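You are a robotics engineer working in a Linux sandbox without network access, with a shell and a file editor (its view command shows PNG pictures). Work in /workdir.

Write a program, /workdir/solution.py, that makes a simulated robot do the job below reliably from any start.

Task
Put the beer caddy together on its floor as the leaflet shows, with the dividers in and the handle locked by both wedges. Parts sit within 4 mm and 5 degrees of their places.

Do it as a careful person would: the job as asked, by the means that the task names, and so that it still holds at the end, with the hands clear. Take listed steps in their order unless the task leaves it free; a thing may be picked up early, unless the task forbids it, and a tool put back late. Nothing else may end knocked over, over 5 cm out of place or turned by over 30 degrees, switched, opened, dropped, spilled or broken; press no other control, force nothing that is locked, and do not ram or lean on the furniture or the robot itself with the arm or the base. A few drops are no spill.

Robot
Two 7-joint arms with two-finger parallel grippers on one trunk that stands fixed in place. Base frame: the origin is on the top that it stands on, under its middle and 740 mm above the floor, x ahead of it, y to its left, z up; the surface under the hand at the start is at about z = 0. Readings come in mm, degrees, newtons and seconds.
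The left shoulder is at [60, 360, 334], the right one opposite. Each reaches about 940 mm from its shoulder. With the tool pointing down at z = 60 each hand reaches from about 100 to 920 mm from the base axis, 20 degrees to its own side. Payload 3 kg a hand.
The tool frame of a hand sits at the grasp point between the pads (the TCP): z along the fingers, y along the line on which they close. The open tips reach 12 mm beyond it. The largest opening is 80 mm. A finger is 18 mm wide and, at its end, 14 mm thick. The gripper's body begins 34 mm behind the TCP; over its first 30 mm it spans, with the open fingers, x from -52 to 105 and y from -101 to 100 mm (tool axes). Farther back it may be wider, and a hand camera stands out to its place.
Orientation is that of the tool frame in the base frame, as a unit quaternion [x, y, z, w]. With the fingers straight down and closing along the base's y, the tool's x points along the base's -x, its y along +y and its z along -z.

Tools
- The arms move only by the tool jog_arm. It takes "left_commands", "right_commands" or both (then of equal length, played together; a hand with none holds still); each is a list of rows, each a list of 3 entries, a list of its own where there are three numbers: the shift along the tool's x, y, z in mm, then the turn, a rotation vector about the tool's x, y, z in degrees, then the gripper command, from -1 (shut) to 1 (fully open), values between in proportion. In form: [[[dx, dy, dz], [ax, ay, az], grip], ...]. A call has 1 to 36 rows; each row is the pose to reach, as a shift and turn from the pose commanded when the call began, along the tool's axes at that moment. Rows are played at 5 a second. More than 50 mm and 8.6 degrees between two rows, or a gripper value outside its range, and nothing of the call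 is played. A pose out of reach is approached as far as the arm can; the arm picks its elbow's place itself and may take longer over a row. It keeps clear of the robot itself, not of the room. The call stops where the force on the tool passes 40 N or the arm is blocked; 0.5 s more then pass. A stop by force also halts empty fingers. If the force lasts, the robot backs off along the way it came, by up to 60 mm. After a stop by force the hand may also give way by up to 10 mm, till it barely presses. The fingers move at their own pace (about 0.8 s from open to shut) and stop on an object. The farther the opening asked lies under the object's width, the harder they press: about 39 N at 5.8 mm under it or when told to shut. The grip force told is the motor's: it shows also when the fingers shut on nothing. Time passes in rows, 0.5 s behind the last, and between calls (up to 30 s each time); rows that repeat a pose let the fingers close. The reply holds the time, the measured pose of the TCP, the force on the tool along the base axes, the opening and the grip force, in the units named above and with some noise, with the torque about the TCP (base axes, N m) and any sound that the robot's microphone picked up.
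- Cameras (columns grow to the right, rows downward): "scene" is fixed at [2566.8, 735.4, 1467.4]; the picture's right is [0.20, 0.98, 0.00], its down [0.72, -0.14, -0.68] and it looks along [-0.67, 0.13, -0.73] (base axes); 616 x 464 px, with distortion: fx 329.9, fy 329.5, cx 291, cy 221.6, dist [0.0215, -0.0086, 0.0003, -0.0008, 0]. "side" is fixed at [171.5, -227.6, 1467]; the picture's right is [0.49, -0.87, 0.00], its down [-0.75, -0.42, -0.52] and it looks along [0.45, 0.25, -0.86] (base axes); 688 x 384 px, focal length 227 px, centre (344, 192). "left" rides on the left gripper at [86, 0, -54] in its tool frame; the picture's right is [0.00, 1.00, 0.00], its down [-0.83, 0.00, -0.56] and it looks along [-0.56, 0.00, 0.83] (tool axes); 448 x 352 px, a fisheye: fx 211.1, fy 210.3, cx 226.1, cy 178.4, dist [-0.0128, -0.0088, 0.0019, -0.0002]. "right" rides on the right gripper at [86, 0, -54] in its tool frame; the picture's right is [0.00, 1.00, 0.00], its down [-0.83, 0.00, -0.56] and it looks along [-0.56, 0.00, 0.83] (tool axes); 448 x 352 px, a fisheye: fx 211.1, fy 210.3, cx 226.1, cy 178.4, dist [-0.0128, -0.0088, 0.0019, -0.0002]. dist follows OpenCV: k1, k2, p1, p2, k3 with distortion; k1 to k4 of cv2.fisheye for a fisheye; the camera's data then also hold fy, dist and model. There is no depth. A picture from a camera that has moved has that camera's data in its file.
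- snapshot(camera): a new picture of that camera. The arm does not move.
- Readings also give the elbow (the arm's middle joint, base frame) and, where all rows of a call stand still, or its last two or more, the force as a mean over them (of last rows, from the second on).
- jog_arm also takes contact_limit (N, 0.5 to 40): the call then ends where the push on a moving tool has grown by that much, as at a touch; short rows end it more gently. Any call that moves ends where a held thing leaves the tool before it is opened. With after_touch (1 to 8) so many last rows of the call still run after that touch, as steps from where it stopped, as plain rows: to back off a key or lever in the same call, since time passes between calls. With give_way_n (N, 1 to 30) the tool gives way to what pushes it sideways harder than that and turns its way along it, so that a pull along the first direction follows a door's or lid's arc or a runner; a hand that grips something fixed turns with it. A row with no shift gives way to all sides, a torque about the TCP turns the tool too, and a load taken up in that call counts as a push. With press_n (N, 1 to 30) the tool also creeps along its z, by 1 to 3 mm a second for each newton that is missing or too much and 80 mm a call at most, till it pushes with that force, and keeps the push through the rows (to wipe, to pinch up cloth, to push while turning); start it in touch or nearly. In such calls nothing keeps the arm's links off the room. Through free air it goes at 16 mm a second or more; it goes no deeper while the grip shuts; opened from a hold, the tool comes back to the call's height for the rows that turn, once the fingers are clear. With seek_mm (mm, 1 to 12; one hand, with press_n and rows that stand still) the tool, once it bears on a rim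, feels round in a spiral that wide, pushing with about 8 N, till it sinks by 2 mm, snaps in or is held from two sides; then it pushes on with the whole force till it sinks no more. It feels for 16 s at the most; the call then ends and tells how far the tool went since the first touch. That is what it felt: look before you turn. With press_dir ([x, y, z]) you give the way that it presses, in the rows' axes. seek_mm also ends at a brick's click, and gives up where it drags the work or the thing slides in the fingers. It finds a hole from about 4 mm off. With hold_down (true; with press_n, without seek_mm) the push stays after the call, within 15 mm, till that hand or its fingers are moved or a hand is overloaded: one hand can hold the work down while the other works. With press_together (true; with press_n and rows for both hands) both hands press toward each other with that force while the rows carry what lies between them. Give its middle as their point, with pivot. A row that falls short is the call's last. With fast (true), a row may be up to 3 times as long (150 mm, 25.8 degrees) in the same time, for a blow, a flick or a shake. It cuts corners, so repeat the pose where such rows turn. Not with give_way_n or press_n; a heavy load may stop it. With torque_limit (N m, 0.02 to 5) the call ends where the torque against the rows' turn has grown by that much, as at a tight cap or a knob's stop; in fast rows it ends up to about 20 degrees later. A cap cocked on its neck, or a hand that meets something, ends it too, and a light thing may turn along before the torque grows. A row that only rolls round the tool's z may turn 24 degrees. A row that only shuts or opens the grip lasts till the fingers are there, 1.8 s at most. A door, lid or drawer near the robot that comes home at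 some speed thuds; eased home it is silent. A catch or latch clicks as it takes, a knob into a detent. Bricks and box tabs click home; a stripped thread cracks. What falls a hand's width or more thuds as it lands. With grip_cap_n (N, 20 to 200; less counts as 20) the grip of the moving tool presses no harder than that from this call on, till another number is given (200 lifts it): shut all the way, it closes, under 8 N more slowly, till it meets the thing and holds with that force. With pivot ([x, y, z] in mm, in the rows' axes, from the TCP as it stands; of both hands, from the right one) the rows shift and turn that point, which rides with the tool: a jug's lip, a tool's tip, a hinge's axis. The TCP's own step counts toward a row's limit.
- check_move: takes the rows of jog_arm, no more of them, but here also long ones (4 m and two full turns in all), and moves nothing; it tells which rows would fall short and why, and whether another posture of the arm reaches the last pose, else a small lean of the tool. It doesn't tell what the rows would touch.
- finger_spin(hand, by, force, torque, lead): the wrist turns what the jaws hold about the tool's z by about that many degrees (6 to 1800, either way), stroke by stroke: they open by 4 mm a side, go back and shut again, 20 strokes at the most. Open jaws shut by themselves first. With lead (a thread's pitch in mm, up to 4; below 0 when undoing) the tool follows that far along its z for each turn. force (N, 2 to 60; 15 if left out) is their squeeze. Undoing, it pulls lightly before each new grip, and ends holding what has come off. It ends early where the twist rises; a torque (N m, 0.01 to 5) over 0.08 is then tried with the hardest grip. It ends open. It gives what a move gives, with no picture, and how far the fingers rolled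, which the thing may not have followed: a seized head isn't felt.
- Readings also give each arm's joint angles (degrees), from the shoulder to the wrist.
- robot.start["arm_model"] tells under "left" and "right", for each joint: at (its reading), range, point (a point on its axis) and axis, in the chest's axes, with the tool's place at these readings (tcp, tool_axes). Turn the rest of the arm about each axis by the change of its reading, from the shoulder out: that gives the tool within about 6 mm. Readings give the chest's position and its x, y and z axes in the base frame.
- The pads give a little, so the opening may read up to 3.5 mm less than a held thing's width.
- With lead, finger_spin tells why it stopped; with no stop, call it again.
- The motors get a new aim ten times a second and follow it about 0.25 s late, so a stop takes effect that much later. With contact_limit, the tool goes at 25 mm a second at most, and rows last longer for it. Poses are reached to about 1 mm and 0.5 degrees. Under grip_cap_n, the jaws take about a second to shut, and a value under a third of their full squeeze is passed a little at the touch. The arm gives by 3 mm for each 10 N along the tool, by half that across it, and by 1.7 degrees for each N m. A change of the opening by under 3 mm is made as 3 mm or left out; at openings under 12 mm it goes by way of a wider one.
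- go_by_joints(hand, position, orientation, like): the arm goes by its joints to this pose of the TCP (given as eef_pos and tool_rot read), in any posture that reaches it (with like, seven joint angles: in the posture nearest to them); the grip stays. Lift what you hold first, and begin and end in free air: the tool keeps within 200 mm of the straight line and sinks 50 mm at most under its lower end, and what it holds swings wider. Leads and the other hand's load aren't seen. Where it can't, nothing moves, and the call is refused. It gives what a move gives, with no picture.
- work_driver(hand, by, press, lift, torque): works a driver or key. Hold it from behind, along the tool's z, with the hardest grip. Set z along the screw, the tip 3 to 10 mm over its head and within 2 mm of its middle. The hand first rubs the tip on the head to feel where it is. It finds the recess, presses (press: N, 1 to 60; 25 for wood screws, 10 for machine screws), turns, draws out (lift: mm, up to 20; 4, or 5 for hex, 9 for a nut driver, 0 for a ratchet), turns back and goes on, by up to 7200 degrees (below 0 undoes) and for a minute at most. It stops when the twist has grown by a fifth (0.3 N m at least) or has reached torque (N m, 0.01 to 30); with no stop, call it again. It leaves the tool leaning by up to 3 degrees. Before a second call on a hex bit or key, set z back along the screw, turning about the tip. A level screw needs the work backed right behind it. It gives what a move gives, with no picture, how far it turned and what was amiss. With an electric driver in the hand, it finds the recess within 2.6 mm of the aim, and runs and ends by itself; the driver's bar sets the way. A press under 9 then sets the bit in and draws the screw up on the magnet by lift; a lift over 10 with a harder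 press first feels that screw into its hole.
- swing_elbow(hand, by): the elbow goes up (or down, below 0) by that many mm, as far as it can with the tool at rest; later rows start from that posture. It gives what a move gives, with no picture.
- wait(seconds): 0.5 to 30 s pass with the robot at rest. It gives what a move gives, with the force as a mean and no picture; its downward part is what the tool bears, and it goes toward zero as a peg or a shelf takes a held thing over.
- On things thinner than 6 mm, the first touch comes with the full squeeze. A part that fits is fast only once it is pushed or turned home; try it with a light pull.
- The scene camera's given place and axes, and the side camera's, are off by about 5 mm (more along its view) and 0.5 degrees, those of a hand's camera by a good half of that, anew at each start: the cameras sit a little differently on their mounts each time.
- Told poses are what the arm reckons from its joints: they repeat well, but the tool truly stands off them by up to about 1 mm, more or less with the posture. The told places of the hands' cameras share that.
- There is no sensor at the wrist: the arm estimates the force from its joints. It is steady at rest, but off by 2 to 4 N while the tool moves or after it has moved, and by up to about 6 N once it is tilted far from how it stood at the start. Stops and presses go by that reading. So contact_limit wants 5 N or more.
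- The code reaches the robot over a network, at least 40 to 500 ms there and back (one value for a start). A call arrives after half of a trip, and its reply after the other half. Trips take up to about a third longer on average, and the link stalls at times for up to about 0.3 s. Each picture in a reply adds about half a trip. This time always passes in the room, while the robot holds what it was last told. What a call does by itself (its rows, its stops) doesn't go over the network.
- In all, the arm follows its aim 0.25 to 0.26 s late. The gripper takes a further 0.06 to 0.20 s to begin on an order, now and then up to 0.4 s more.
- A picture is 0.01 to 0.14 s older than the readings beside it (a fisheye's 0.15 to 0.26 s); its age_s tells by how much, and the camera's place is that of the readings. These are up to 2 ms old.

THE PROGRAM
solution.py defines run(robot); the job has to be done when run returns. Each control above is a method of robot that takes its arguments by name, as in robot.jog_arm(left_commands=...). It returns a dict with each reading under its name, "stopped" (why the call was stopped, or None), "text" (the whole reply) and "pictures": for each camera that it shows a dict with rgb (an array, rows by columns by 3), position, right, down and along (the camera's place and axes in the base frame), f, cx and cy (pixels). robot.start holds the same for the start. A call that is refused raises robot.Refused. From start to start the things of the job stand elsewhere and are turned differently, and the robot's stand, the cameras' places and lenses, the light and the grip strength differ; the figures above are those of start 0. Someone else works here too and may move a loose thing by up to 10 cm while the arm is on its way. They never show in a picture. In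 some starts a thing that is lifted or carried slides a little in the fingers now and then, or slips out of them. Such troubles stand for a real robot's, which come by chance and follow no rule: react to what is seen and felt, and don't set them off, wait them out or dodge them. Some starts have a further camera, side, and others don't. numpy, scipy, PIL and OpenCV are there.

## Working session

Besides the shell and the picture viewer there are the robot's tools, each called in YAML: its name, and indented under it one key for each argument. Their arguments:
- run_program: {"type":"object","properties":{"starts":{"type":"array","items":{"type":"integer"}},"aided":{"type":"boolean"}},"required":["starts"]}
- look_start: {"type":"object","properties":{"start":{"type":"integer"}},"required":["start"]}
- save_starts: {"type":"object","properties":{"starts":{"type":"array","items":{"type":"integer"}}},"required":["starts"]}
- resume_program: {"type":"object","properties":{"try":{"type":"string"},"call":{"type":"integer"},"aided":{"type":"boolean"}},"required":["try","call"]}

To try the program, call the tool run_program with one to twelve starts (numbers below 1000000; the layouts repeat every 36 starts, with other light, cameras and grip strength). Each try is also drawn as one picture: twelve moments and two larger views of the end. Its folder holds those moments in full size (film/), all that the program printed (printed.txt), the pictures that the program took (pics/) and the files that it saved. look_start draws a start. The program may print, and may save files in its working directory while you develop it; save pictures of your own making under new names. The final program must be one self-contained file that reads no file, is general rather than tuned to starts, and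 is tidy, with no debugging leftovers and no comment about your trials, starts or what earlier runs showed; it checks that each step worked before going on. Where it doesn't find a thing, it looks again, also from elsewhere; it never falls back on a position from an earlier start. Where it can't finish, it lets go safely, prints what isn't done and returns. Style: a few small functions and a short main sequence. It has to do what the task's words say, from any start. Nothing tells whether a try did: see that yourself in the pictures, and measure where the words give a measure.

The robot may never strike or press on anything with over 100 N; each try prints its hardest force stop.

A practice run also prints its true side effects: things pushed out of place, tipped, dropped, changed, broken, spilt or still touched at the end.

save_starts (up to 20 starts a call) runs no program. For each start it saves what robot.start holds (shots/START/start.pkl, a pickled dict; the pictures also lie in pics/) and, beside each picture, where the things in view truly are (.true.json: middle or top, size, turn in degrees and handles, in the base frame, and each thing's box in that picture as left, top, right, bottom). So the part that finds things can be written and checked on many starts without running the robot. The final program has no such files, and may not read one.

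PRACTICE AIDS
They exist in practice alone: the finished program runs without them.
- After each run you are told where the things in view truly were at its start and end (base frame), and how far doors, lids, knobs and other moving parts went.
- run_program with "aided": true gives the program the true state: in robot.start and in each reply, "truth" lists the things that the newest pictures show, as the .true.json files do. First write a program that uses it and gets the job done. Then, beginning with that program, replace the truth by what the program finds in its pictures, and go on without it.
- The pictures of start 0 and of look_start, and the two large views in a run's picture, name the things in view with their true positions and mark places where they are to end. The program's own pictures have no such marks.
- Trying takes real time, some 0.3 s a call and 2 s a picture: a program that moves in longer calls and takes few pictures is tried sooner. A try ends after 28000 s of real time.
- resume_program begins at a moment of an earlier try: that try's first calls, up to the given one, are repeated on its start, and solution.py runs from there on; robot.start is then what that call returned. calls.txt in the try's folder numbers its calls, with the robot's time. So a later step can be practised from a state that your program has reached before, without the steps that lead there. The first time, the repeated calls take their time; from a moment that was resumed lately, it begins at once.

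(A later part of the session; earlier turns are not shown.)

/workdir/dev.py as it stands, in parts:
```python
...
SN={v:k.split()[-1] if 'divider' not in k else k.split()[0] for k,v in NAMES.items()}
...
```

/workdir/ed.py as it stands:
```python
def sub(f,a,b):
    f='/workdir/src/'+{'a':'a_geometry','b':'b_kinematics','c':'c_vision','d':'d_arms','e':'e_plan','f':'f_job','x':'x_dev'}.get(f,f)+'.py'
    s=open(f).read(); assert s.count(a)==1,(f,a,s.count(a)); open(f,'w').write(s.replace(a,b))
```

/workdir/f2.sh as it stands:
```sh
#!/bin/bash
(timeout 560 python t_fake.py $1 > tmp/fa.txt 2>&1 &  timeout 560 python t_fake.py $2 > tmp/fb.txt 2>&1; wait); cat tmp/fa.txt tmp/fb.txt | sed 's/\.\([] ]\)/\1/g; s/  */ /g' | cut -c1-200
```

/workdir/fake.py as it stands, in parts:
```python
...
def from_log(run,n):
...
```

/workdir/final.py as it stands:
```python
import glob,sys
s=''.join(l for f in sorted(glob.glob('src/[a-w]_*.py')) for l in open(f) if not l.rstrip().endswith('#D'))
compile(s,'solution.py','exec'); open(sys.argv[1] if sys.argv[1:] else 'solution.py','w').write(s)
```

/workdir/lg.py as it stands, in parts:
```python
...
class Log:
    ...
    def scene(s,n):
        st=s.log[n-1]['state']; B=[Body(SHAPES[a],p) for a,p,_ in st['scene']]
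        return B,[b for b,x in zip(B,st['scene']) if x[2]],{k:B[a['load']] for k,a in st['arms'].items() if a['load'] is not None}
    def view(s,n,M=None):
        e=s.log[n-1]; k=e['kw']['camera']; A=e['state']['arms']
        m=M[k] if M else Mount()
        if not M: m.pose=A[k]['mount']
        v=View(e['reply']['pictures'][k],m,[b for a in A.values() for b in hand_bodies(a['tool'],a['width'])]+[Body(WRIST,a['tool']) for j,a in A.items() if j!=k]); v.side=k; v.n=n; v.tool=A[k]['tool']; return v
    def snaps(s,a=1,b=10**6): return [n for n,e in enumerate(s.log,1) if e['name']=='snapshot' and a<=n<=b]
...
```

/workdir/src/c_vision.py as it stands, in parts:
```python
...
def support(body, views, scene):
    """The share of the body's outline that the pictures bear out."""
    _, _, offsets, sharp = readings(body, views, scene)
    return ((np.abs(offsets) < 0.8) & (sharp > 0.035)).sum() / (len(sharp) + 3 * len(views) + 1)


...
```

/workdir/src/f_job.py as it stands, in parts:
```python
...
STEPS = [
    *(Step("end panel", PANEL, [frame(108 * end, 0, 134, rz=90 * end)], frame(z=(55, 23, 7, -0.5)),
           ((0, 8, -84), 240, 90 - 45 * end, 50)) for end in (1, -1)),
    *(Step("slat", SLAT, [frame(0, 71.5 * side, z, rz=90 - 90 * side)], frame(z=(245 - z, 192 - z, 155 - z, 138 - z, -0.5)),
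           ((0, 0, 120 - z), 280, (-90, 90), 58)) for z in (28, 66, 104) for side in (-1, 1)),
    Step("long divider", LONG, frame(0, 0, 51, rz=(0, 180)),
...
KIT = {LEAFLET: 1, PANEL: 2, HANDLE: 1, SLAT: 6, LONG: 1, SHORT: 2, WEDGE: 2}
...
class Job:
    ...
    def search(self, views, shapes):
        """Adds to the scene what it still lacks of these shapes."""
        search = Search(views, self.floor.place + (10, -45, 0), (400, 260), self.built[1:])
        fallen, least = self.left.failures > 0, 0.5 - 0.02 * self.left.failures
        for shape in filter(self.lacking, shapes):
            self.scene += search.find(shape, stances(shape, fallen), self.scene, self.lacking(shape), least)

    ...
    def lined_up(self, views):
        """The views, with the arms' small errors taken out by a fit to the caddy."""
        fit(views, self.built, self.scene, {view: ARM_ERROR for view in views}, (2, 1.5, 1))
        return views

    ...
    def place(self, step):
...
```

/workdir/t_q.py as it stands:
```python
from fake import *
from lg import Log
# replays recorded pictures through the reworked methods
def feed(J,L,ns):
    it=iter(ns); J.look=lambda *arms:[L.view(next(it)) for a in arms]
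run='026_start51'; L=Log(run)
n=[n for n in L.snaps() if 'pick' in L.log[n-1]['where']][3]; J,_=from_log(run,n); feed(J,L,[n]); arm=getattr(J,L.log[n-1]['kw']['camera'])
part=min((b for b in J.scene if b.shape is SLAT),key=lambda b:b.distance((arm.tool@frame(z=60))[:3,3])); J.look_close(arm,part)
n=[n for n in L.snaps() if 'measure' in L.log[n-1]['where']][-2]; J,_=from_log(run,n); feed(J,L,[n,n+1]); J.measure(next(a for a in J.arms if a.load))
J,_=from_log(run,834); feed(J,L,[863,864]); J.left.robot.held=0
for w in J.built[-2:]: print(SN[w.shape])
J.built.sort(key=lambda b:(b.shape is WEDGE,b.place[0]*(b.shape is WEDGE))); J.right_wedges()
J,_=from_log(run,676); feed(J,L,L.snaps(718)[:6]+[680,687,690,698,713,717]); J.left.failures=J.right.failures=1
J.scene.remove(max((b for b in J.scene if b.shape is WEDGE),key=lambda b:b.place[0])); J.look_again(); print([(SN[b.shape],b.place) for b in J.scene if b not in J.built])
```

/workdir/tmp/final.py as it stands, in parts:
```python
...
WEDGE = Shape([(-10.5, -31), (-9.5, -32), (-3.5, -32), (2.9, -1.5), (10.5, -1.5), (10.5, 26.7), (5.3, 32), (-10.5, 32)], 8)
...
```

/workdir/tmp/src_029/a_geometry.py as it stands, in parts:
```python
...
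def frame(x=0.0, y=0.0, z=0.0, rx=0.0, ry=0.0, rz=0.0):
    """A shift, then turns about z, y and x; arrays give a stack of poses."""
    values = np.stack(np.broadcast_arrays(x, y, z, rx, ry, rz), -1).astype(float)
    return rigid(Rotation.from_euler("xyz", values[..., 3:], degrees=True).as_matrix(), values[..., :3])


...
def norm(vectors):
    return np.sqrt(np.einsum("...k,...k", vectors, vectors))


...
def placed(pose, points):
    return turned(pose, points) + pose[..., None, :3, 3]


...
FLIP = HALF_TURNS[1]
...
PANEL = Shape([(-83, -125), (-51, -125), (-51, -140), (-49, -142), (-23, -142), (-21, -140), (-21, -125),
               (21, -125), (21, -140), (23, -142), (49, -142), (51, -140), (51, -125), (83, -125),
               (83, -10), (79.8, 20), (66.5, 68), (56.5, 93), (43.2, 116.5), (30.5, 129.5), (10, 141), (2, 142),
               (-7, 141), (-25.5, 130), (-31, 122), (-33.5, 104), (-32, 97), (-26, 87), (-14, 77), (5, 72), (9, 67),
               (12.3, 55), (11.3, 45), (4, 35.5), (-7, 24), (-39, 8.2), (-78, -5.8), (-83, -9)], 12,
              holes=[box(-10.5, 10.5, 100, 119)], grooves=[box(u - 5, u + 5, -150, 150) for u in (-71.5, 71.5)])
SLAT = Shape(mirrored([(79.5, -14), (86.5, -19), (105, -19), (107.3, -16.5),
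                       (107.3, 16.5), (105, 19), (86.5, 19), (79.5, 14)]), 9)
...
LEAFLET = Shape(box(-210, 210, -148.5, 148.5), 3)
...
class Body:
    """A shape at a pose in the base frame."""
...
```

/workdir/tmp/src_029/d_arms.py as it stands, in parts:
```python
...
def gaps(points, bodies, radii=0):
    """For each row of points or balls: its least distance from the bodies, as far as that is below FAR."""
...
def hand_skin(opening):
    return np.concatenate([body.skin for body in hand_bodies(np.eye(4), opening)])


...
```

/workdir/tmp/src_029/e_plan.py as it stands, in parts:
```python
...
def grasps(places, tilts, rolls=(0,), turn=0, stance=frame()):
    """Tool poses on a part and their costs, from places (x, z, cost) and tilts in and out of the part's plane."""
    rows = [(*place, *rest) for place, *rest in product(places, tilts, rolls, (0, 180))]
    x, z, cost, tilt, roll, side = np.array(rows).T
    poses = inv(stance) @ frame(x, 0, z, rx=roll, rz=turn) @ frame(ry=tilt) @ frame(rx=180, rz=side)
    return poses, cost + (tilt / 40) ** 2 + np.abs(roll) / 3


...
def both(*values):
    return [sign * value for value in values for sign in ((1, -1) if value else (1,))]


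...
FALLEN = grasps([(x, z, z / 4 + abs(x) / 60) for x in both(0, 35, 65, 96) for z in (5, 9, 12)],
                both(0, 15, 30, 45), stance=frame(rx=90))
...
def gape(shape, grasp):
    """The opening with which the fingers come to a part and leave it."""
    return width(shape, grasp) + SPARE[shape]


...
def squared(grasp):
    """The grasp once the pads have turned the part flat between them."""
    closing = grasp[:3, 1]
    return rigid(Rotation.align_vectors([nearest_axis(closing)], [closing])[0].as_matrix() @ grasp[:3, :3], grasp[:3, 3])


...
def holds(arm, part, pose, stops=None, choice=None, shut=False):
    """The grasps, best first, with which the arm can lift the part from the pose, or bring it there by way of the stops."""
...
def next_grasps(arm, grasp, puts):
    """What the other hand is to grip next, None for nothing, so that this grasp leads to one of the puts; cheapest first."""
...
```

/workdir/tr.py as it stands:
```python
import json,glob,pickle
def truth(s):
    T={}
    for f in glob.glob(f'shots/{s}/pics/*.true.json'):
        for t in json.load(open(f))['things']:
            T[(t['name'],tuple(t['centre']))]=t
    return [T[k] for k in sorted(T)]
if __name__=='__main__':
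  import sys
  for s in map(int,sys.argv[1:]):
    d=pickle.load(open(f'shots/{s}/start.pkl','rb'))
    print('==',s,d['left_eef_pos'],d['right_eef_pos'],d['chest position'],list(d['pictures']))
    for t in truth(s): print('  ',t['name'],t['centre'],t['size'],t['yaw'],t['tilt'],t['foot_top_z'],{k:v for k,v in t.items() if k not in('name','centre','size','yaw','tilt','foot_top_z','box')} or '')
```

```bash
cd /workdir && cat > t_fs.py <<'E'
from fake import *
for run in ('029_start1','029_start9','029_start20','029_start11'):
    from lg import Log
    L=Log(run); n=len(L.log)-1
    J,_=from_log(run,n); step=STEPS[7]
    for p in [b for b in J.scene if b.shape is SLAT and b not in J.built]:
        puts=J.puts(step,p,J.arms)
        print(run,p.place,'x',p.pose[:3,0],'y',p.pose[:3,1],'fallen',p.fallen,'puts',[(h.arm.side[0],h.grasp[:3,3].round().tolist()) for h in puts[:3]],len(puts))
        for a in J.arms:
            H=holds(a,p,p.pose,choice=FALLEN if p.fallen else None)
            print('  ',a.side,len(H),[(h.grasp[:3,3].round().tolist(),len(next_grasps(a,squared(h.grasp),puts))) for h in H[:12]])
    print([(SN[b.shape],b.place.round().tolist()) for b in J.scene if b not in J.built])
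E
python t_fs.py
```

```text
029_start1 [484.61 -24.26   7.31] x [-0.93  0.37  0.  ] y [0.07 0.17 0.98] fallen True puts [('l', [0.0, 0.0, 6.0]), ('r', [0.0, 0.0, 6.0]), ('l', [0.0, 0.0, 6.0])] 55
   left 0 []
   right 0 []
[('leaflet', [580.0, -410.0, 136.0]), ('long', [226.0, -119.0, 52.0]), ('short', [876.0, -129.0, 49.0]), ('short', [923.0, -130.0, 49.0]), ('wedge', [732.0, -284.0, 36.0]), ('wedge', [391.0, -284.0, 36.0]), ('bar', [550.0, 31.0, 10.0]), ('slat', [485.0, -24.0, 7.0])]
029_start9 [ 826.22 -153.92   18.35] x [-0.18  0.98 -0.07] y [0.25 0.12 0.96] fallen True puts [('r', [0.0, 0.0, 6.0]), ('l', [0.0, 0.0, 6.0]), ('l', [0.0, 0.0, 6.0])] 53
   left 0 []
   right 0 []
[('leaflet', [612.0, -417.0, 137.0]), ('long', [224.0, -120.0, 52.0]), ('short', [874.0, -131.0, 48.0]), ('short', [921.0, -131.0, 48.0]), ('wedge', [389.0, -284.0, 36.0]), ('bar', [550.0, 29.0, 9.0]), ('slat', [826.0, -154.0, 18.0]), ('wedge', [730.0, -286.0, 36.0])]
029_start20 [ 333.58 -140.14   16.52] x [-0.16 -0.98  0.1 ] y [ 0.24 -0.14 -0.96] fallen True puts [('r', [0.0, 0.0, 6.0]), ('l', [0.0, 0.0, 6.0]), ('l', [0.0, 0.0, 6.0])] 53
   left 0 []
   right 0 []
[('leaflet', [568.0, -421.0, 137.0]), ('long', [224.0, -120.0, 51.0]), ('short', [874.0, -130.0, 49.0]), ('short', [917.0, -131.0, 46.0]), ('wedge', [389.0, -285.0, 36.0]), ('wedge', [731.0, -285.0, 36.0]), ('bar', [548.0, 28.0, 9.0]), ('slat', [334.0, -140.0, 17.0])]
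029_start11 [ 375.84 -110.68   23.01] x [-0.  1. -0.] y [-1. -0. -0.] fallen False puts [('r', [0.0, 0.0, 6.0]), ('l', [0.0, 0.0, 6.0]), ('l', [0.0, 0.0, 6.0])] 53
   left 20 [([95.0, 0.0, 12.0], 10), ([95.0, 0.0, 12.0], 10), ([95.0, 0.0, 12.0], 10), ([95.0, 0.0, 12.0], 10), ([95.0, 0.0, 12.0], 10), ([95.0, 0.0, 12.0], 10), ([95.0, 0.0, 12.0], 10), ([95.0, 0.0, 12.0], 10), ([95.0, 0.0, 12.0], 10), ([95.0, 0.0, 12.0], 10), ([95.0, 0.0, 12.0], 10), ([95.0, 0.0, 12.0], 10)]
   right 20 [([95.0, 0.0, 12.0], 22), ([95.0, 0.0, 12.0], 22), ([95.0, 0.0, 12.0], 23), ([95.0, 0.0, 12.0], 24), ([95.0, 0.0, 12.0], 22), ([95.0, 0.0, 12.0], 22), ([95.0, 0.0, 12.0], 22), ([95.0, 0.0, 12.0], 23), ([95.0, 0.0, 12.0], 24), ([95.0, 0.0, 12.0], 24), ([95.0, 0.0, 12.0], 22), ([95.0, 0.0, 12.0], 22)]
029_start11 [ 310.89 -111.2    20.96] x [-0.04 -1.   -0.01] y [ 0.36 -0.01 -0.93] fallen True puts [('r', [0.0, 0.0, 6.0]), ('l', [0.0, 0.0, 6.0]), ('l', [0.0, 0.0, 6.0])] 53
   left 0 []
   right 0 []
029_start11 [ 347.87 -133.72   22.05] x [-0.  1. -0.] y [-1. -0.  0.] fallen False puts [('r', [0.0, 0.0, 6.0]), ('l', [0.0, 0.0, 6.0]), ('l', [0.0, 0.0, 6.0])] 53
   left 2 [([-95.0, 0.0, 12.0], 10), ([-95.0, 0.0, 12.0], 10)]
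   right 2 [([-95.0, 0.0, 12.0], 23), ([-95.0, 0.0, 12.0], 22)]
[('leaflet', [499.0, -409.0, 137.0]), ('slat', [376.0, -111.0, 23.0]), ('long', [225.0, -120.0, 52.0]), ('short', [875.0, -131.0, 49.0]), ('short', [922.0, -131.0, 49.0]), ('wedge', [391.0, -286.0, 36.0]), ('bar', [550.0, 30.0, 9.0]), ('slat', [311.0, -111.0, 21.0]), ('wedge', [939.0, -83.0, 36.0]), ('slat', [348.0, -134.0, 22.0])]
```

```bash
cd /workdir && cat > t_fs2.py <<'E'
from fake import *
F2=grasps([(x, z, z / 4 + abs(x) / 60) for x in both(0, 35, 65, 96) for z in (5, 9, 12)], both(0, 15, 30, 45), both(0,12), stance=frame(rx=90))
F3=grasps([(x, z, z / 4 + abs(x) / 60) for x in both(0, 35, 65, 98) for z in (0, 5, 9)], both(0, 15, 30, 45, 55), both(0,12,24), stance=frame(rx=90))
for run in ('029_start1','029_start9','029_start20','029_start11'):
    from lg import Log
    L=Log(run); n=len(L.log)-1
    J,_=from_log(run,n); step=STEPS[7]
    for p in [b for b in J.scene if b.shape is SLAT and b not in J.built and b.fallen]:
        puts=J.puts(step,p,J.arms)
        print(run,p.place,'x',p.pose[:3,0],'y',p.pose[:3,1])
        for F in (FALLEN,F2,F3):
          for pose in (p.pose,p.pose@frame(rx=180)):
            T=pose@F[0]; skin=hand_skin(gape(SLAT,F[0][0])); P=placed(T,skin)
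            own=gaps(placed(F[0],skin),[Body(SLAT,np.eye(4))])>.5; tab=P[...,2].min(1)>.5; oth=gaps(P,[b for b in J.scene if b is not p])>.5
            print('  up',pose[2,1].round(1),len(T),'own',own.sum(),'table',tab.sum(),'others',oth.sum(),'all',(own&tab&oth).sum(),end=' ')
            for a in J.arms:
                H=holds(a,p,pose,choice=F)
                print(a.side,len(H),[(h.grasp[:3,3].round().tolist(),len(next_grasps(a,squared(h.grasp),puts))) for h in H[:2]],end=' ')
            print()
E
python t_fs2.py
```

```text
029_start1 [484.61 -24.26   7.31] x [-0.93  0.37  0.  ] y [0.07 0.17 0.98]
  up 1.0 294 own 220 table 0 others 0 all 0 left 0 [] right 0 [] 
  up -1.0 294 own 220 table 0 others 46 all 0 left 0 [] right 0 [] 
  up 1.0 882 own 656 table 126 others 0 all 0 left 0 [] right 0 [] 
  up -1.0 882 own 656 table 0 others 153 all 0 left 0 [] right 0 [] 
  up 1.0 1890 own 1172 table 42 others 7 all 0 left 0 [] right 0 [] 
  up -1.0 1890 own 1172 table 0 others 207 all 0 left 0 [] right 0 [] 
029_start9 [ 826.22 -153.92   18.35] x [-0.18  0.98 -0.07] y [0.25 0.12 0.96]
  up 1.0 294 own 220 table 153 others 43 all 24 left 0 [] right 0 [] 
  up -1.0 294 own 220 table 0 others 266 all 0 left 0 [] right 0 [] 
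  up 1.0 882 own 656 table 449 others 126 all 73 left 0 [] right 0 [] 
  up -1.0 882 own 656 table 0 others 758 all 0 left 0 [] right 0 [] 
  up 1.0 1890 own 1172 table 527 others 303 all 87 left 0 [] right 10 [([-98.0, 0.0, 0.0], 38), ([-98.0, 0.0, 0.0], 38)] 
  up -1.0 1890 own 1172 table 0 others 1102 all 0 left 0 [] right 0 [] 
029_start20 [ 333.58 -140.14   16.52] x [-0.16 -0.98  0.1 ] y [ 0.24 -0.14 -0.96]
  up -1.0 294 own 220 table 0 others 64 all 0 left 0 [] right 0 [] 
  up 1.0 294 own 220 table 133 others 26 all 8 left 0 [] right 0 [] 
  up -1.0 882 own 656 table 0 others 346 all 0 left 0 [] right 0 [] 
  up 1.0 882 own 656 table 405 others 168 all 70 left 48 [([-35.0, 5.0, 0.0], 30), ([0.0, 5.0, 0.0], 36)] right 48 [([0.0, 5.0, 0.0], 36), ([-35.0, 5.0, 0.0], 2)] 
  up -1.0 1890 own 1172 table 0 others 609 all 0 left 0 [] right 0 [] 
  up 1.0 1890 own 1172 table 455 others 341 all 43 left 26 [([98.0, 0.0, 0.0], 18), ([98.0, 0.0, 0.0], 18)] right 22 [([0.0, 5.0, 0.0], 36), ([-35.0, 5.0, 0.0], 2)] 
029_start11 [ 310.89 -111.2    20.96] x [-0.04 -1.   -0.01] y [ 0.36 -0.01 -0.93]
  up -0.9 294 own 220 table 0 others 0 all 0 left 0 [] right 0 [] 
  up 0.9 294 own 220 table 150 others 4 all 3 left 3 [([-96.0, 12.0, 0.0], 20), ([-96.0, 12.0, 0.0], 20)] right 3 [([-96.0, 12.0, 0.0], 40), ([-96.0, 12.0, 0.0], 40)] 
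  up -0.9 882 own 656 table 0 others 0 all 0 left 0 [] right 0 [] 
  up 0.9 882 own 656 table 408 others 18 all 3 left 3 [([-96.0, 12.0, 0.0], 20), ([-96.0, 12.0, 0.0], 20)] right 3 [([-96.0, 12.0, 0.0], 40), ([-96.0, 12.0, 0.0], 40)] 
  up -0.9 1890 own 1172 table 0 others 13 all 0 left 0 [] right 0 [] 
  up 0.9 1890 own 1172 table 580 others 42 all 1 left 1 [([-98.0, 9.0, 0.0], 20)] right 1 [([-98.0, 9.0, 0.0], 38)] 
```

```bash
cd /workdir && python - <<'E'
from ed import sub
sub('c','''    return [FLIP, *frame(y=(4, -4)), *(frame(z=(4, -4)) if shape is SLAT else ())]''','''    return [*(frame(z=(0, 4, -4)) if shape is SLAT else [FLIP]), *frame(y=(4, -4))]''')
sub('e','''FALLEN = grasps([(x, z, z / 4 + abs(x) / 60) for x in both(0, 35, 65, 96) for z in (5, 9, 12)],
                both(0, 15, 30, 45), stance=frame(rx=90))''','''FALLEN = grasps([(x, z, abs(z - 3) / 4 + abs(x) / 60) for x in both(0, 35, 65, 97) for z in (0, 5, 9, 12)],
                both(0, 15, 30, 45, 55), both(0, 12, 24), stance=frame(rx=90))''')
E
sed -i 's/for F in (FALLEN,F2,F3)/for F in (FALLEN,)/' t_fs2.py; time python t_fs2.py; python t_q.py 2>&1 | tail -20
```

```text
029_start1 [484.61 -24.26   7.31] x [-0.93  0.37  0.  ] y [0.07 0.17 0.98]
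  up 1.0 2520 own 1592 table 126 others 6 all 0 left 0 [] right 0 [] 
  up -1.0 2520 own 1592 table 0 others 344 all 0 left 0 [] right 0 [] 
029_start9 [ 826.22 -153.92   18.35] x [-0.18  0.98 -0.07] y [0.25 0.12 0.96]
  up 1.0 2520 own 1592 table 835 others 397 all 136 left 3 [([97.0, 12.0, 0.0], 20), ([97.0, 12.0, 0.0], 20)] right 15 [([-97.0, 5.0, 0.0], 38), ([-97.0, 9.0, 0.0], 41)] 
  up -1.0 2520 own 1592 table 0 others 1560 all 0 left 0 [] right 0 [] 
029_start20 [ 333.58 -140.14   16.52] x [-0.16 -0.98  0.1 ] y [ 0.24 -0.14 -0.96]
  up -1.0 2520 own 1592 table 0 others 861 all 0 left 0 [] right 0 [] 
  up 1.0 2520 own 1592 table 724 others 450 all 82 left 50 [([-35.0, 5.0, 0.0], 30), ([97.0, 0.0, 0.0], 18)] right 48 [([0.0, 5.0, 0.0], 36), ([-35.0, 5.0, 0.0], 2)] 
029_start11 [ 310.89 -111.2    20.96] x [-0.04 -1.   -0.01] y [ 0.36 -0.01 -0.93]
  up -0.9 2520 own 1592 table 0 others 18 all 0 left 0 [] right 0 [] 
  up 0.9 2520 own 1592 table 869 others 52 all 4 left 3 [([-97.0, 12.0, 0.0], 20), ([-97.0, 12.0, 0.0], 20)] right 3 [([-97.0, 12.0, 0.0], 40), ([-97.0, 12.0, 0.0], 40)] 
[0.87] [] pick right [ 338.01 -110.47   22.96] moved [ 0.23  1.41  0.03 -0.14 -0.01 -0.02]
[0.55, 0.39, 0.35] [0.0] in hand 0.66 [-0.37 -0.24 -0.74  0.14  0.01  0.  ] 0.01
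wedge
wedge
shoved left [0. 0. 0.] [ 0.  0.  0.  0. -0.  0.]
shoved right [0. 0. 0.] [-0.  0. -0.  0.  0. -0.]
shoved left [0. 0. 0.] [ 0.  0.  0.  0. -0.  0.]
[0.7, 0.62, 0.6] 
wedge (array([-0.09,  0.12, -0.06, -0.02, -1.04, -0.07]), np.float64(0.7)) [-1.1   0.55]
[0.78, 0.7, 0.66] 
wedge (array([-0.66, -0.16, -0.47,  0.09, -0.91, -0.04]), np.float64(0.78)) [-1.1   0.55]
again [ 558.84 -164.71  252.  ] 0.75
again [ 388.4  -283.72   35.7 ] 0.71
[0.0, 0.0, 0.0] [0.5, 0.5, 0.43] [0.0] [('leaflet', array([ 536.58, -405.69,  137.58])), ('wedge', array([ 388.4 , -283.72,   35.7 ])), ('wedge', array([ 731.46, -284.58,   35.7 ])), ('bar', array([ 558.84, -164.71,  252.  ]))]
real	0m25.808s
user	0m22.920s
sys	0m1.793s
```

```bash
cd /workdir && sed -n 102,146p runs/029_start11/printed.txt | cut -c1-200; head -32 runs/029_start11/printed.txt | cut -c1-200; grep -h "^again" runs/029*/printed.txt runs/028*/printed.txt | grep " 3[56]\.[0-9]\]" | awk '{print $NF}' | sort -n | tr '\n' ' '
```

```text
== step 5 slat call 414 clock 827.8 cpu 223
[0.82, 0.82] [] pick right [ 301.4 -111.1   23.0] moved [ 0.0  0.9  0.0 -0.0 -0.0  0.0]
width 8.4 force [ 1.6  1.3 -0.7]
  #426 heard: thud
Setback: HARNESS DROP.
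again [ 313.1 -108.7  133.1] 0.2
again [ 225.2 -120.3   51.7] 0.72
again [ 875.3 -131.2   48.8] 0.77
again [ 731.5 -285.0   36.2] 0.51
again [ 390.1 -284.6   35.8] 0.67
again [ 347.9 -113.7   23.1] 0.73
[0.73, 0.73, 0.73] [0.43, 0.42, 0.41] [0.71, 0.7, 0.7] Setback: no slat can be gripped.
again [ 225.3 -120.4   51.8] 0.68
again [ 921.7 -131.1   48.7] 0.79
again [ 731.2 -284.3   36.2] 0.47
again [ 390.3 -284.7   35.8] 0.75
again [ 310.9 -112.0   17.0] 0.67
again [ 348.4 -112.7   24.8] 0.72
[0.9, 0.9, 0.9] [0.72, 0.72, 0.72] Setback: no slat can be gripped.
again [ 225.7 -120.2   51.7] 0.75
again [ 731.4 -284.9   36.2] 0.6
again [ 390.8 -285.3   35.9] 0.61
again [ 348.5 -113.1   25.3] 0.77
[0.78, 0.77, 0.76] Setback: no slat can be gripped.
again [ 225.7 -120.4   51.7] 0.67
again [ 875.1 -130.9   48.8] 0.79
again [ 732.1 -284.9   36.2] 0.43
again [ 390.4 -284.8   35.9] 0.65
again [ 348.4 -112.6   25.6] 0.69
[0.69, 0.69, 0.69] Setback: no slat can be gripped.
again [ 225.1 -119.8   51.7] 0.63
again [ 731.2 -282.2   36.1] 0.3
again [ 390.0 -284.5   35.9] 0.72
again [ 348.3 -112.3   24.1] 0.76
[0.76, 0.75, 0.75] [0.61, 0.6, 0.58] Setback: no slat can be gripped.
again [ 225.1 -120.4   51.7] 0.67
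again [ 874.9 -130.5   48.9] 0.8
again [ 390.9 -285.6   35.8] 0.72
again [ 348.3 -113.1   24.2] 0.72
again [939.0 -83.5  35.7] 0.42
[0.64, 0.43, 0.4] [0.85, 0.85] [] pick right [ 377.1 -110.7   22.9] moved [ 0.0  1.3  0.1 -0.2 -0.0  0.1]
  #623 stopped in row 3 (right hand): the force on the tool changed by as much as was asked; the commanded pose now lies on the row's line, as far along as the tool got
Setback: the fingers missed the part.
Stopped because the fingers missed the part. Not done: slat, slat, slat, long divider, short divider, short divider, handle, wedge, wedge, setting the wedges straight.
MB 564 cpu 363 
[0.85, 0.85, 0.85] [0.83, 0.83, 0.83] [0.83, 0.83, 0.83] [0.7, 0.7, 0.7] [0.95, 0.95, 0.95] [0.91, 0.9, 0.9] [0.82, 0.82, 0.82] [0.88, 0.88, 0.88] [0.87, 0.87, 0.87] [0.84, 0.84, 0.84] [0.69, 0.69, 0.
FOUND [('FLOOR', 561.0, -165.3, 9.0), ('LEAFLET', 501.0, -409.9, 137.3), ('PANEL', 850.6, -300.3, 146.0), ('PANEL', 271.2, -300.1, 145.3), ('HANDLE', 581.0, -14.7, 9.0), ('SLAT', 377.1, -110.7, 22.9),
== step -1 handle call 51 clock 105.2 cpu 76
[0.95, 0.95] [] pick right [581.0 -14.7   9.0] moved [-0.1 -0.7 -0.1  0.0  0.0 -0.1]
width 19.4 force [ 0.0  0.2 -1.5]
Setback: HARNESS DROP.
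again [ 270.5 -300.8  145.2] 0.66
again [565.7 -18.2  97.4] 0.13
again [ 744.7 -110.4   23.4] 0.77
again [ 225.2 -120.5   51.8] 0.66
again [ 730.8 -285.5   36.2] 0.63
again [ 390.7 -284.6   35.9] 0.69
[0.68, 0.68, 0.68] [0.78, 0.78, 0.78] [0.43, 0.43] [0.44, 0.44, 0.43] pick right [567.0 -13.8   9.4] moved [-0.0  0.3  0.1 -0.0  0.0 -0.1]
width 17.6 force [0.1 1.4 0.3]
[0.66, 0.6, 0.6] in hand 0.71 [ 0.0  0.0  1.1 -0.0 -0.1 -0.1] -0.0
width 19.4 force [1.5 2.2 2.9]
REFUSED go_by_joints it found no way there; nothing moved
in hand 0.8 [-0.4  1.3  0.5  0.2 -0.2 -0.1] 0.18
in hand 0.83 [-0.1  0.4 -0.1  0.0  0.0  0.0] -0.05
stop [0.0 0.0 0.5] nudge [0.0 0.0 0.0] [ 1.2 -1.0  2.3] lag 0.2 sway [] off [ 0.1  0.5  0.1  0.0  0.1 -0.2]
== step 0 end panel call 130 clock 307.3 cpu 130
[0.81, 0.52] [] pick right [ 850.6 -300.3  146.0] moved [-0.0  0.0  0.0 -0.1 -0.0 -0.2]
width 11.9 force [-0.6  1.1 -1.2]
in hand 0.78 [ 0.3 -0.4 -0.4 -0.0  0.1  0.0] 0.01
in hand 0.77 [ 0.1 -0.1  0.1  0.0  0.0 -0.0] 0.0
stop [ 0.0  0.0 23.0] nudge [0.0 0.0 0.0] [-0.6  1.7 -3.2] lag 1.2 sway [] off [-0.3 -0.4  0.8 -0.0  0.3 -0.0]
in hand 0.79 [ 0.3  0.1 -0.2 -0.0  0.1 -0.0] -0.0
stop [0.0 0.0 7.0] nudge [0.0 0.0 0.0] [ 1.2  2.0 -2.4] lag 0.2 sway [] off [-0.1  0.2 -0.1 -0.0  0.2 -0.0]
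in hand 0.77 [ 0.2  0.0  0.1  0.0 -0.1 -0.0] -0.0
stop [ 0.0  0.0 -0.5] nudge [0.0 0.0 0.0] [0.6 2.4 0.9] lag 1.4 sway [] off [ 0.1 -0.1  1.2  0.0  0.1  0.0]
placed [ 0.6  0.3  0.8 -0.2  0.4 -0.1] 0.78 []
== step 1 end panel call 166 clock 354.1 cpu 132
0.24 0.3 0.3 0.38 0.4 0.41 0.42 0.42 0.42 0.42 0.43 0.43 0.43 0.45 0.46 0.46 0.47 0.47 0.47 0.48 0.48 0.48 0.49 0.49 0.49 0.49 0.49 0.5 0.5 0.5 0.5 0.5 0.51 0.51 0.51 0.52 0.53 0.53 0.53 0.53 0.54 0.54 0.55 0.55 0.55 0.55 0.55 0.55 0.56 0.56 0.56 0.56 0.56 0.57 0.57 0.57 0.57 0.58 0.58 0.59 0.59 0.59 0.59 0.59 0.59 0.59 0.59 0.59 0.6 0.6 0.6 0.6 0.6 0.6 0.6 0.6 0.6 0.6 0.61 0.61 0.61 0.62 0.62 0.62 0.62 0.62 0.62 0.62 0.63 0.63 0.63 0.63 0.63 0.63 0.63 0.63 0.63 0.63 0.63 0.63 0.63 0.63 0.63 0.63 0.63 0.63 0.64 0.64 0.64 0.64 0.64 0.64 0.64 0.64 0.64 0.64 0.65 0.65 0.65 0.65 0.65 0.65 0.65 0.65 0.65 0.65 0.65 0.65 0.65 0.65 0.65 0.65 0.65 0.65 0.66 0.66 0.66 0.66 0.66 0.66 0.66 0.66 0.66 0.66 0.66 0.66 0.67 0.67 0.67 0.67 0.67 0.67 0.67 0.67 0.67 0.67 0.67 0.68 0.68 0.68 0.68 0.68 0.68 0.68 0.68 0.68 0.68 0.68 0.68 0.69 0.69 0.69 0.69 0.69 0.69 0.69 0.69 0.69 0.69 0.69 0.69 0.69 0.69 0.69 0.69 0.7 0.7 0.7 0.7 0.7 0.7 0.7 0.7 0.7 0.7 0.71 0.71 0.71 0.71 0.71 0.71 0.71 0.71 0.71 0.71 0.72 0.72 0.72 0.72 0.72 0.72 0.72 0.72 0.72 0.72 0.72 0.72 0.72 0.73 0.73 0.73 0.73 0.73 0.73 0.73 0.73 0.73 0.73 0.74 0.74 0.74 0.74 0.74 0.75 0.75 0.75 0.76 0.76 0.76 0.76 0.76 0.76 0.79 0.81 
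```

```bash
cd /workdir && cat > t_la5.py <<'E'
from fake import *
from lg import Log
import lg, io, contextlib
def quick(L,run,n):
    old=lg.Log; lg.Log=lambda r:L
    try: return from_log(run,n)[0]
    finally: lg.Log=old
for run in sys.argv[1:]:
    try: L=Log(run)
    except Exception as e: print(run,e); continue
    S=[n for n in L.snaps() if 'look_again' in L.log[n-1]['where']]
    # group: new look_again starts when scene size grows back or camera order restarts
    seq=''.join(L.log[n-1]['kw']['camera'][0] for n in S); size=[len(L.log[n-1]['state']['scene']) for n in S]
    G=[[S[0]]] if S else []
    for k in range(1,len(S)):
        if seq[k]=='l' and seq[k-1]=='r': G.append([])
        G[-1].append(S[k])
    pairs=[(a,b) for a,b in zip(G,G[1:]) if np.mean([L.log[n-1]['reply']['pictures'][L.log[n-1]['kw']['camera']]['position'][2] for n in b])<np.mean([L.log[n-1]['reply']['pictures'][L.log[n-1]['kw']['camera']]['position'][2] for n in a])-70]
    print(run,len(G),len(pairs),flush=True)
    for a,b in pairs[:1]:
        for ns in (a,a+b):
            J=quick(L,run,a[0]); old=[x for x in J.scene if x not in J.built and x.shape not in (LEAFLET,PANEL)]
            for x in old: J.scene.remove(x)
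            J.left.failures=1; k=len(J.scene); t=time.time()
            with contextlib.redirect_stdout(io.StringIO()):
                V=J.lined_up([L.view(n) for n in ns]); J.search(V,KIT)
            print('  ',len(ns),round(time.time()-t),'s',len(old),[(SN[x.shape][:2],round(support(x,V,J.scene),2).item(),round(min(norm(x.place-o.place) for o in old if o.shape is x.shape))) for x in J.scene[k:]],flush=True)
E
(timeout 570 python t_la5.py 029_start{3,16,1,9,20} > tmp/fa.txt 2>&1 & timeout 570 python t_la5.py 027_start{60,64} 029_start{7,13,18,26,29} > tmp/fb.txt 2>&1; wait); cat tmp/fa.txt tmp/fb.txt
```

```text
029_start3 10 5
   6 19 s 12 [('sl', 0.82, 1), ('sl', 0.91, 0), ('sl', 0.92, 1), ('sl', 0.9, 1), ('sl', 0.9, 1), ('sl', 0.86, 1), ('lo', 0.72, 1), ('sh', 0.87, 0), ('sh', 0.82, 1), ('we', 0.75, 0), ('we', 0.63, 0)]
   12 35 s 12 [('sl', 0.89, 1), ('sl', 0.89, 0), ('sl', 0.88, 1), ('sl', 0.88, 1), ('sl', 0.84, 0), ('sl', 0.76, 1), ('lo', 0.7, 1), ('sh', 0.85, 0), ('sh', 0.81, 1), ('we', 0.72, 0), ('we', 0.66, 1)]
029_start16 13 6
   6 19 s 12 [('sl', 0.9, 1), ('sl', 0.89, 1), ('sl', 0.88, 1), ('sl', 0.89, 1), ('sl', 0.89, 1), ('sl', 0.73, 1), ('lo', 0.69, 1), ('sh', 0.83, 0), ('sh', 0.8, 1), ('we', 0.7, 0), ('we', 0.57, 1)]
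   12 28 s 12 [('sl', 0.85, 0), ('sl', 0.88, 1), ('sl', 0.87, 1), ('sl', 0.85, 1), ('sl', 0.89, 1), ('sl', 0.67, 0), ('lo', 0.65, 1), ('sh', 0.8, 1), ('sh', 0.79, 0), ('we', 0.66, 0), ('we', 0.61, 0)]
029_start1 10 0
029_start9 9 1
   6 11 s 7 [('ba', 0.95, 1), ('sl', 0.88, 2), ('lo', 0.53, 1), ('sh', 0.81, 1), ('sh', 0.73, 1), ('we', 0.69, 0)]
   12 21 s 7 [('ba', 0.94, 1), ('sl', 0.73, 1), ('lo', 0.56, 1), ('sh', 0.74, 1), ('sh', 0.76, 1), ('we', 0.6, 0), ('we', 0.65, 0)]
029_start20 22 0
027_start60 9 4
   6 5 s 4 [('ba', 0.94, 2), ('we', 0.67, 0), ('we', 0.6, 1)]
   12 11 s 4 [('ba', 0.93, 2), ('we', 0.67, 1), ('we', 0.61, 1)]
027_start64 10 5
   6 4 s 2 [('we', 0.55, 1)]
   12 6 s 2 [('we', 0.66, 0)]
029_start7 10 0
029_start13 14 3
   6 8 s 6 [('ba', 0.94, 0), ('lo', 0.63, 1), ('sh', 0.74, 1), ('sh', 0.79, 1), ('we', 0.65, 1)]
   12 16 s 6 [('ba', 0.91, 1), ('lo', 0.6, 4), ('sh', 0.71, 1), ('sh', 0.77, 1), ('we', 0.62, 0), ('we', 0.54, 1)]
029_start18 9 0
029_start26 12 0
029_start29 10 0
```

```bash
cd /workdir && python - <<'E'
from ed import sub
sub('f','''        self.search(views, KIT)
        if any(''','''        self.search(views, [shape for shape in KIT if shape is not WEDGE])
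        if any(''')
E
python t_q.py 2>&1 | tail -3; ./f2.sh 6 14 | tail -42; python final.py; wc -l solution.py; grep -n "print(\|#D\|pickle\|open(" solution.py; python -m pyflakes solution.py 2>&1 | head
```

```text
again [ 558.84 -164.71  252.  ] 0.75
again [ 388.4  -283.72   35.7 ] 0.71
[0.0, 0.0, 0.0] [0.0] [0.56, 0.55, 0.54] [('leaflet', array([ 536.58, -405.69,  137.58])), ('wedge', array([ 388.4 , -283.72,   35.7 ])), ('wedge', array([ 729.49, -284.48,   35.82])), ('bar', array([ 558.84, -164.71,  252.  ]))]
 ~~~~~~~^^^^
 File "/workdir/src/f_job.py", line 509, in mount
 self.retry(self.place, step)
 ~~~~~~~~~~^^^^^^^^^^^^^^^^^^
 File "/workdir/t_fake.py", line 7, in <lambda>
 Job.retry=lambda s,a,*d:a(*d)
 ~^^^^
 File "/workdir/src/f_job.py", line 405, in place
 arm = next((arm for arm in self.arms if arm.load), None) or self.pick(self.choose(step))
 ~~~~~~~~~^^^^^^^^^^^^^^^^^^^
 File "/workdir/t_fake.py", line 9, in pick
 def pick(s,h): print(' pick',h.part.place[:2],desc(h),end=' | '); return _p(s,h)
 ~~^^^^^
 File "/workdir/src/f_job.py", line 208, in pick
 self.source = part.pose = self.look_close(arm, part)
 ~~~~~~~~~~~~~~~^^^^^^^^^^^
 File "/workdir/src/f_job.py", line 196, in look_close
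 seen = best_match(part.shape, part.pose[None], views, others, spread, least=-1)
TypeError: <lambda>() got an unexpected keyword argument 'least'
===== 14
-1 handle pick [554 -26] l c4.2 u-20 lean[-0 0] cam[1 0] | Traceback (most recent call last):
 File "/workdir/t_fake.py", line 39, in <module>
 try: J.mount(st)
 ~~~~~~~^^^^
 File "/workdir/src/f_job.py", line 509, in mount
 self.retry(self.place, step)
 ~~~~~~~~~~^^^^^^^^^^^^^^^^^^
 File "/workdir/t_fake.py", line 7, in <lambda>
 Job.retry=lambda s,a,*d:a(*d)
 ~^^^^
 File "/workdir/src/f_job.py", line 405, in place
 arm = next((arm for arm in self.arms if arm.load), None) or self.pick(self.choose(step))
 ~~~~~~~~~^^^^^^^^^^^^^^^^^^^
 File "/workdir/t_fake.py", line 9, in pick
 def pick(s,h): print(' pick',h.part.place[:2],desc(h),end=' | '); return _p(s,h)
 ~~^^^^^
 File "/workdir/src/f_job.py", line 208, in pick
 self.source = part.pose = self.look_close(arm, part)
 ~~~~~~~~~~~~~~~^^^^^^^^^^^
 File "/workdir/src/f_job.py", line 196, in look_close
 seen = best_match(part.shape, part.pose[None], views, others, spread, least=-1)
TypeError: <lambda>() got an unexpected keyword argument 'least'
1581 solution.py
1539:                print(f"Setback: {trouble}.")
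1578:        print(f"Stopped because {trouble}. Not done: {', '.join(undone)}.")
python3.13: No module named pyflakes
```

```bash
cd /workdir && grep -n "best_match" t_fake.py && sed -i 's/best_match=lambda \([^:]*\):/best_match=lambda \1,**k:/' t_fake.py && sed -i '/^Job.retry=lambda/a right_way_round=bettered=lambda b,*a:b' t_fake.py && ./f2.sh 6 14 | tail -42 | cut -c1-170
```

```text
6:dev.Arm.look=dev.Arm.settle=lambda s:None; dev.Job.check=lambda s,p,w:setattr(p.part,"pose",s.seat(p)) or 0; dev.settle_on=lambda b,p,*a:setattr(b,'pose',p[0]); _pr=Job.press; Job.press=lambda s,p:_pr(s,p) or True; dev.fit=lambda *a,**k:None; dev.support=lambda *a:1; dev.best_match=lambda sh,p,*a:Body(sh,p[len(p)//2]); dev.Job.look_again=lambda s:None; dev.Job.measure=lambda *a,**k:None; dev.print=lambda *a,**k:print(*a) if a[0]=='TROUBLE' else None
0 end panel pick [ 850 -300] r c0.9 u8 lean[-10 -0] cam[-1 0] | eye 240 az135 sl65 | put r c0.7 u-8 lean[ 0 10] cam[0 1] | 2s robot 80
1 end panel pick [ 270 -300] l c0.7 u8 lean[-0 -0] cam[-1 0] | noroute eye 360 az-35 sl65 | put l c1.1 u-8 lean[-0 0] cam[ 0 -1] | 9s robot 122
2 slat pick [ 338 -110] r c3.9 u0 lean[ 0 16] cam[ 0 -1] | eye 336 az70 sl58 | put r c1.5 u-0 lean[16 -0] cam[-1 0] | 16s robot 167
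3 slat pick [ 376 -110] r c5.0 u-64 lean[0 8] cam[ 0 -1] | eye 240 az102 sl54 | eye 336 az-90 sl58 | put l c0.7 u-29 lean[0 0] cam[ 1 -0] | 12s robot 224
4 slat pick [ 744 -110] l c5.4 u-64 lean[-0 8] cam[-0 1] | eye 240 az-102 sl54 | eye 336 az90 sl58 | put r c0.9 u0 lean[16 0] cam[-1 -0] | 10s robot 279
5 slat pick [ 820 -110] r c8.7 u95 lean[ 0 -35] cam[ 0 -1] | eye 240 az135 sl91 | eye 336 az-90 sl58 | put l c0.9 u0 lean[-16 -0] cam[ 1 -0] | 9s robot 345
6 slat pick [ 782 -110] l c7.4 u-64 lean[-0 35] cam[ 0 -1] | eye 240 az-135 sl90 | eye 336 az90 sl58 | put r c0.8 u0 lean[-16 0] cam[1 0] | 9s robot 408
7 slat pick [ 300 -110] r c8.2 u-95 lean[-0 35] cam[ 0 -1] | eye 240 az135 sl90 | eye 336 az-90 sl58 | put l c0.4 u0 lean[8 0] cam[-1 0] | 6s robot 464
8 long divider pick [ 225 -120] l c5.8 u0 lean[ -0 -12] cam[-0 1] | eye 270 az-90 sl60 | put l c2.5 u-0 lean[12 0] cam[-1 -0] | 26s robot 500
9 short divider pick [ 875 -130] r c7.1 u54 lean[-11 -28] cam[ 0 -1] | eye 280 az130 sl50 | put r c0.9 u-54 lean[ 0 -28] cam[-0 -1] | 6s robot 538
10 short divider pick [ 921 -130] r c19.9 u54 lean[-25 -40] cam[-0 1] | eye 240 az38 sl72 | eye 280 az-50 sl50 | put l c0.7 u-54 lean[-0 20] cam[-0 1] | 6s robot 596
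11 handle pick [550 29] l c8.9 u-129 lean[-0 -0] cam[1 0] | eye 204 az-52 sl142 | noroute 
 room [30.99 35 ] 126 [[ -17 21 12 121 84 118 -160]
 [ 66 39 -10 85 -45 152 -107]] [[ 540 -183 371]
 [ 394 -48 375]] other [617 -74 490]

 TROUBLE there is no clear way for the right arm ['<lambda>', 'place', 'carry', 'hand_over', 'trav', 'travel']
12s robot 620
12 wedgeeye 190 az125 sl55 | eye 190 az-55 sl55 | pick [ 390 -285] l c1.0 u0 lean[-0 -8] cam[0 1] | eye 285 az-120 sl65 | put l c1.2 u0 lean[-0 8] cam[-0 -1] | 6s robot 6
13 wedgeeye 190 az125 sl55 | eye 190 az-55 sl55 | pick [ 730 -285] r c1.6 u0 lean[ 0 -0] cam[-0 -1] | eye 285 az80 sl65 | put r c0.6 u-0 lean[ 0 -0] cam[-0 1] | 1s robot 
===== 14
-1 handle pick [554 -26] l c4.2 u-20 lean[-0 0] cam[1 0] | eye 204 az-119 sl126 | eye 300 az90 sl55 | put r c0.4 u-105 lean[-0 -0] cam[-1 -0] | 12s robot 52
0 end panel pick [ 850 -300] r c0.9 u8 lean[-10 -0] cam[-1 0] | eye 240 az135 sl65 | put r c0.7 u-8 lean[ 0 10] cam[0 1] | 2s robot 81
1 end panel pick [ 270 -300] l c0.7 u8 lean[-0 -0] cam[-1 0] | noroute eye 360 az-35 sl65 | put l c1.1 u-8 lean[-0 -0] cam[ 0 -1] | 7s robot 122
2 slat pick [ 338 -110] r c3.9 u0 lean[ 0 16] cam[ 0 -1] | eye 336 az70 sl58 | put r c1.5 u-0 lean[16 -0] cam[-1 -0] | 12s robot 167
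3 slat pick [ 376 -110] r c5.0 u-64 lean[0 8] cam[ 0 -1] | eye 240 az102 sl54 | eye 336 az-90 sl58 | put l c0.7 u-29 lean[0 0] cam[ 1 -0] | 9s robot 224
4 slat pick [ 744 -110] l c5.4 u-64 lean[-0 8] cam[-0 1] | eye 240 az-102 sl54 | eye 336 az90 sl58 | put r c0.9 u0 lean[16 0] cam[-1 -0] | 8s robot 279
5 slat pick [ 820 -110] r c8.7 u95 lean[ 0 -35] cam[-0 1] | eye 240 az135 sl90 | eye 336 az-90 sl58 | put l c0.9 u0 lean[-16 -0] cam[ 1 -0] | 7s robot 340
6 slat pick [ 782 -110] l c7.4 u-64 lean[-0 35] cam[ 0 -1] | eye 240 az-135 sl90 | eye 336 az90 sl58 | put r c0.8 u0 lean[-16 0] cam[1 0] | 7s robot 403
7 slat pick [ 300 -110] r c8.2 u-95 lean[-0 35] cam[ 0 -1] | eye 240 az135 sl90 | eye 336 az-90 sl58 | put l c0.4 u0 lean[8 0] cam[-1 0] | 5s robot 459
8 long divider pick [ 225 -120] l c5.8 u0 lean[ -0 -12] cam[-0 1] | eye 270 az-90 sl60 | put l c2.5 u0 lean[12 -0] cam[-1 0] | 21s robot 496
9 short divider pick [ 875 -130] r c7.1 u54 lean[-11 -28] cam[ 0 -1] | eye 280 az130 sl50 | put r c0.9 u-54 lean[ -0 -28] cam[-0 -1] | 5s robot 534
10 short divider pick [ 921 -130] r c19.8 u54 lean[-25 -40] cam[ 0 -1] | eye 240 az38 sl72 | eye 280 az-50 sl50 | put l c0.7 u-54 lean[-0 20] cam[-0 1] | 6s robot 587
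11 handle pick [550 29] l c8.9 u-129 lean[-0 -0] cam[1 0] | eye 204 az-52 sl142 | noroute 
 room [31.2 35 ] 126 [[ -17 21 12 121 84 118 -160]
 [ 66 39 -10 85 -45 152 -106]] [[ 540 -183 371]
 [ 394 -48 375]] other [617 -74 490]

 TROUBLE there is no clear way for the right arm ['<lambda>', 'place', 'carry', 'hand_over', 'trav', 'travel']
10s robot 611
12 wedgeeye 190 az125 sl55 | eye 190 az-55 sl55 | pick [ 390 -285] l c1.0 u0 lean[-0 -8] cam[0 1] | eye 285 az-120 sl65 | put l c1.2 u0 lean[-0 8] cam[-0 -1] | 6s robot 6
13 wedgeeye 190 az125 sl55 | eye 190 az-55 sl55 | pick [ 730 -285] r c1.7 u0 lean[-0 -8] cam[0 1] | eye 228 az80 sl80 | put r c0.3 u-0 lean[0 8] cam[ 0 -1] | 1s robot 715
```

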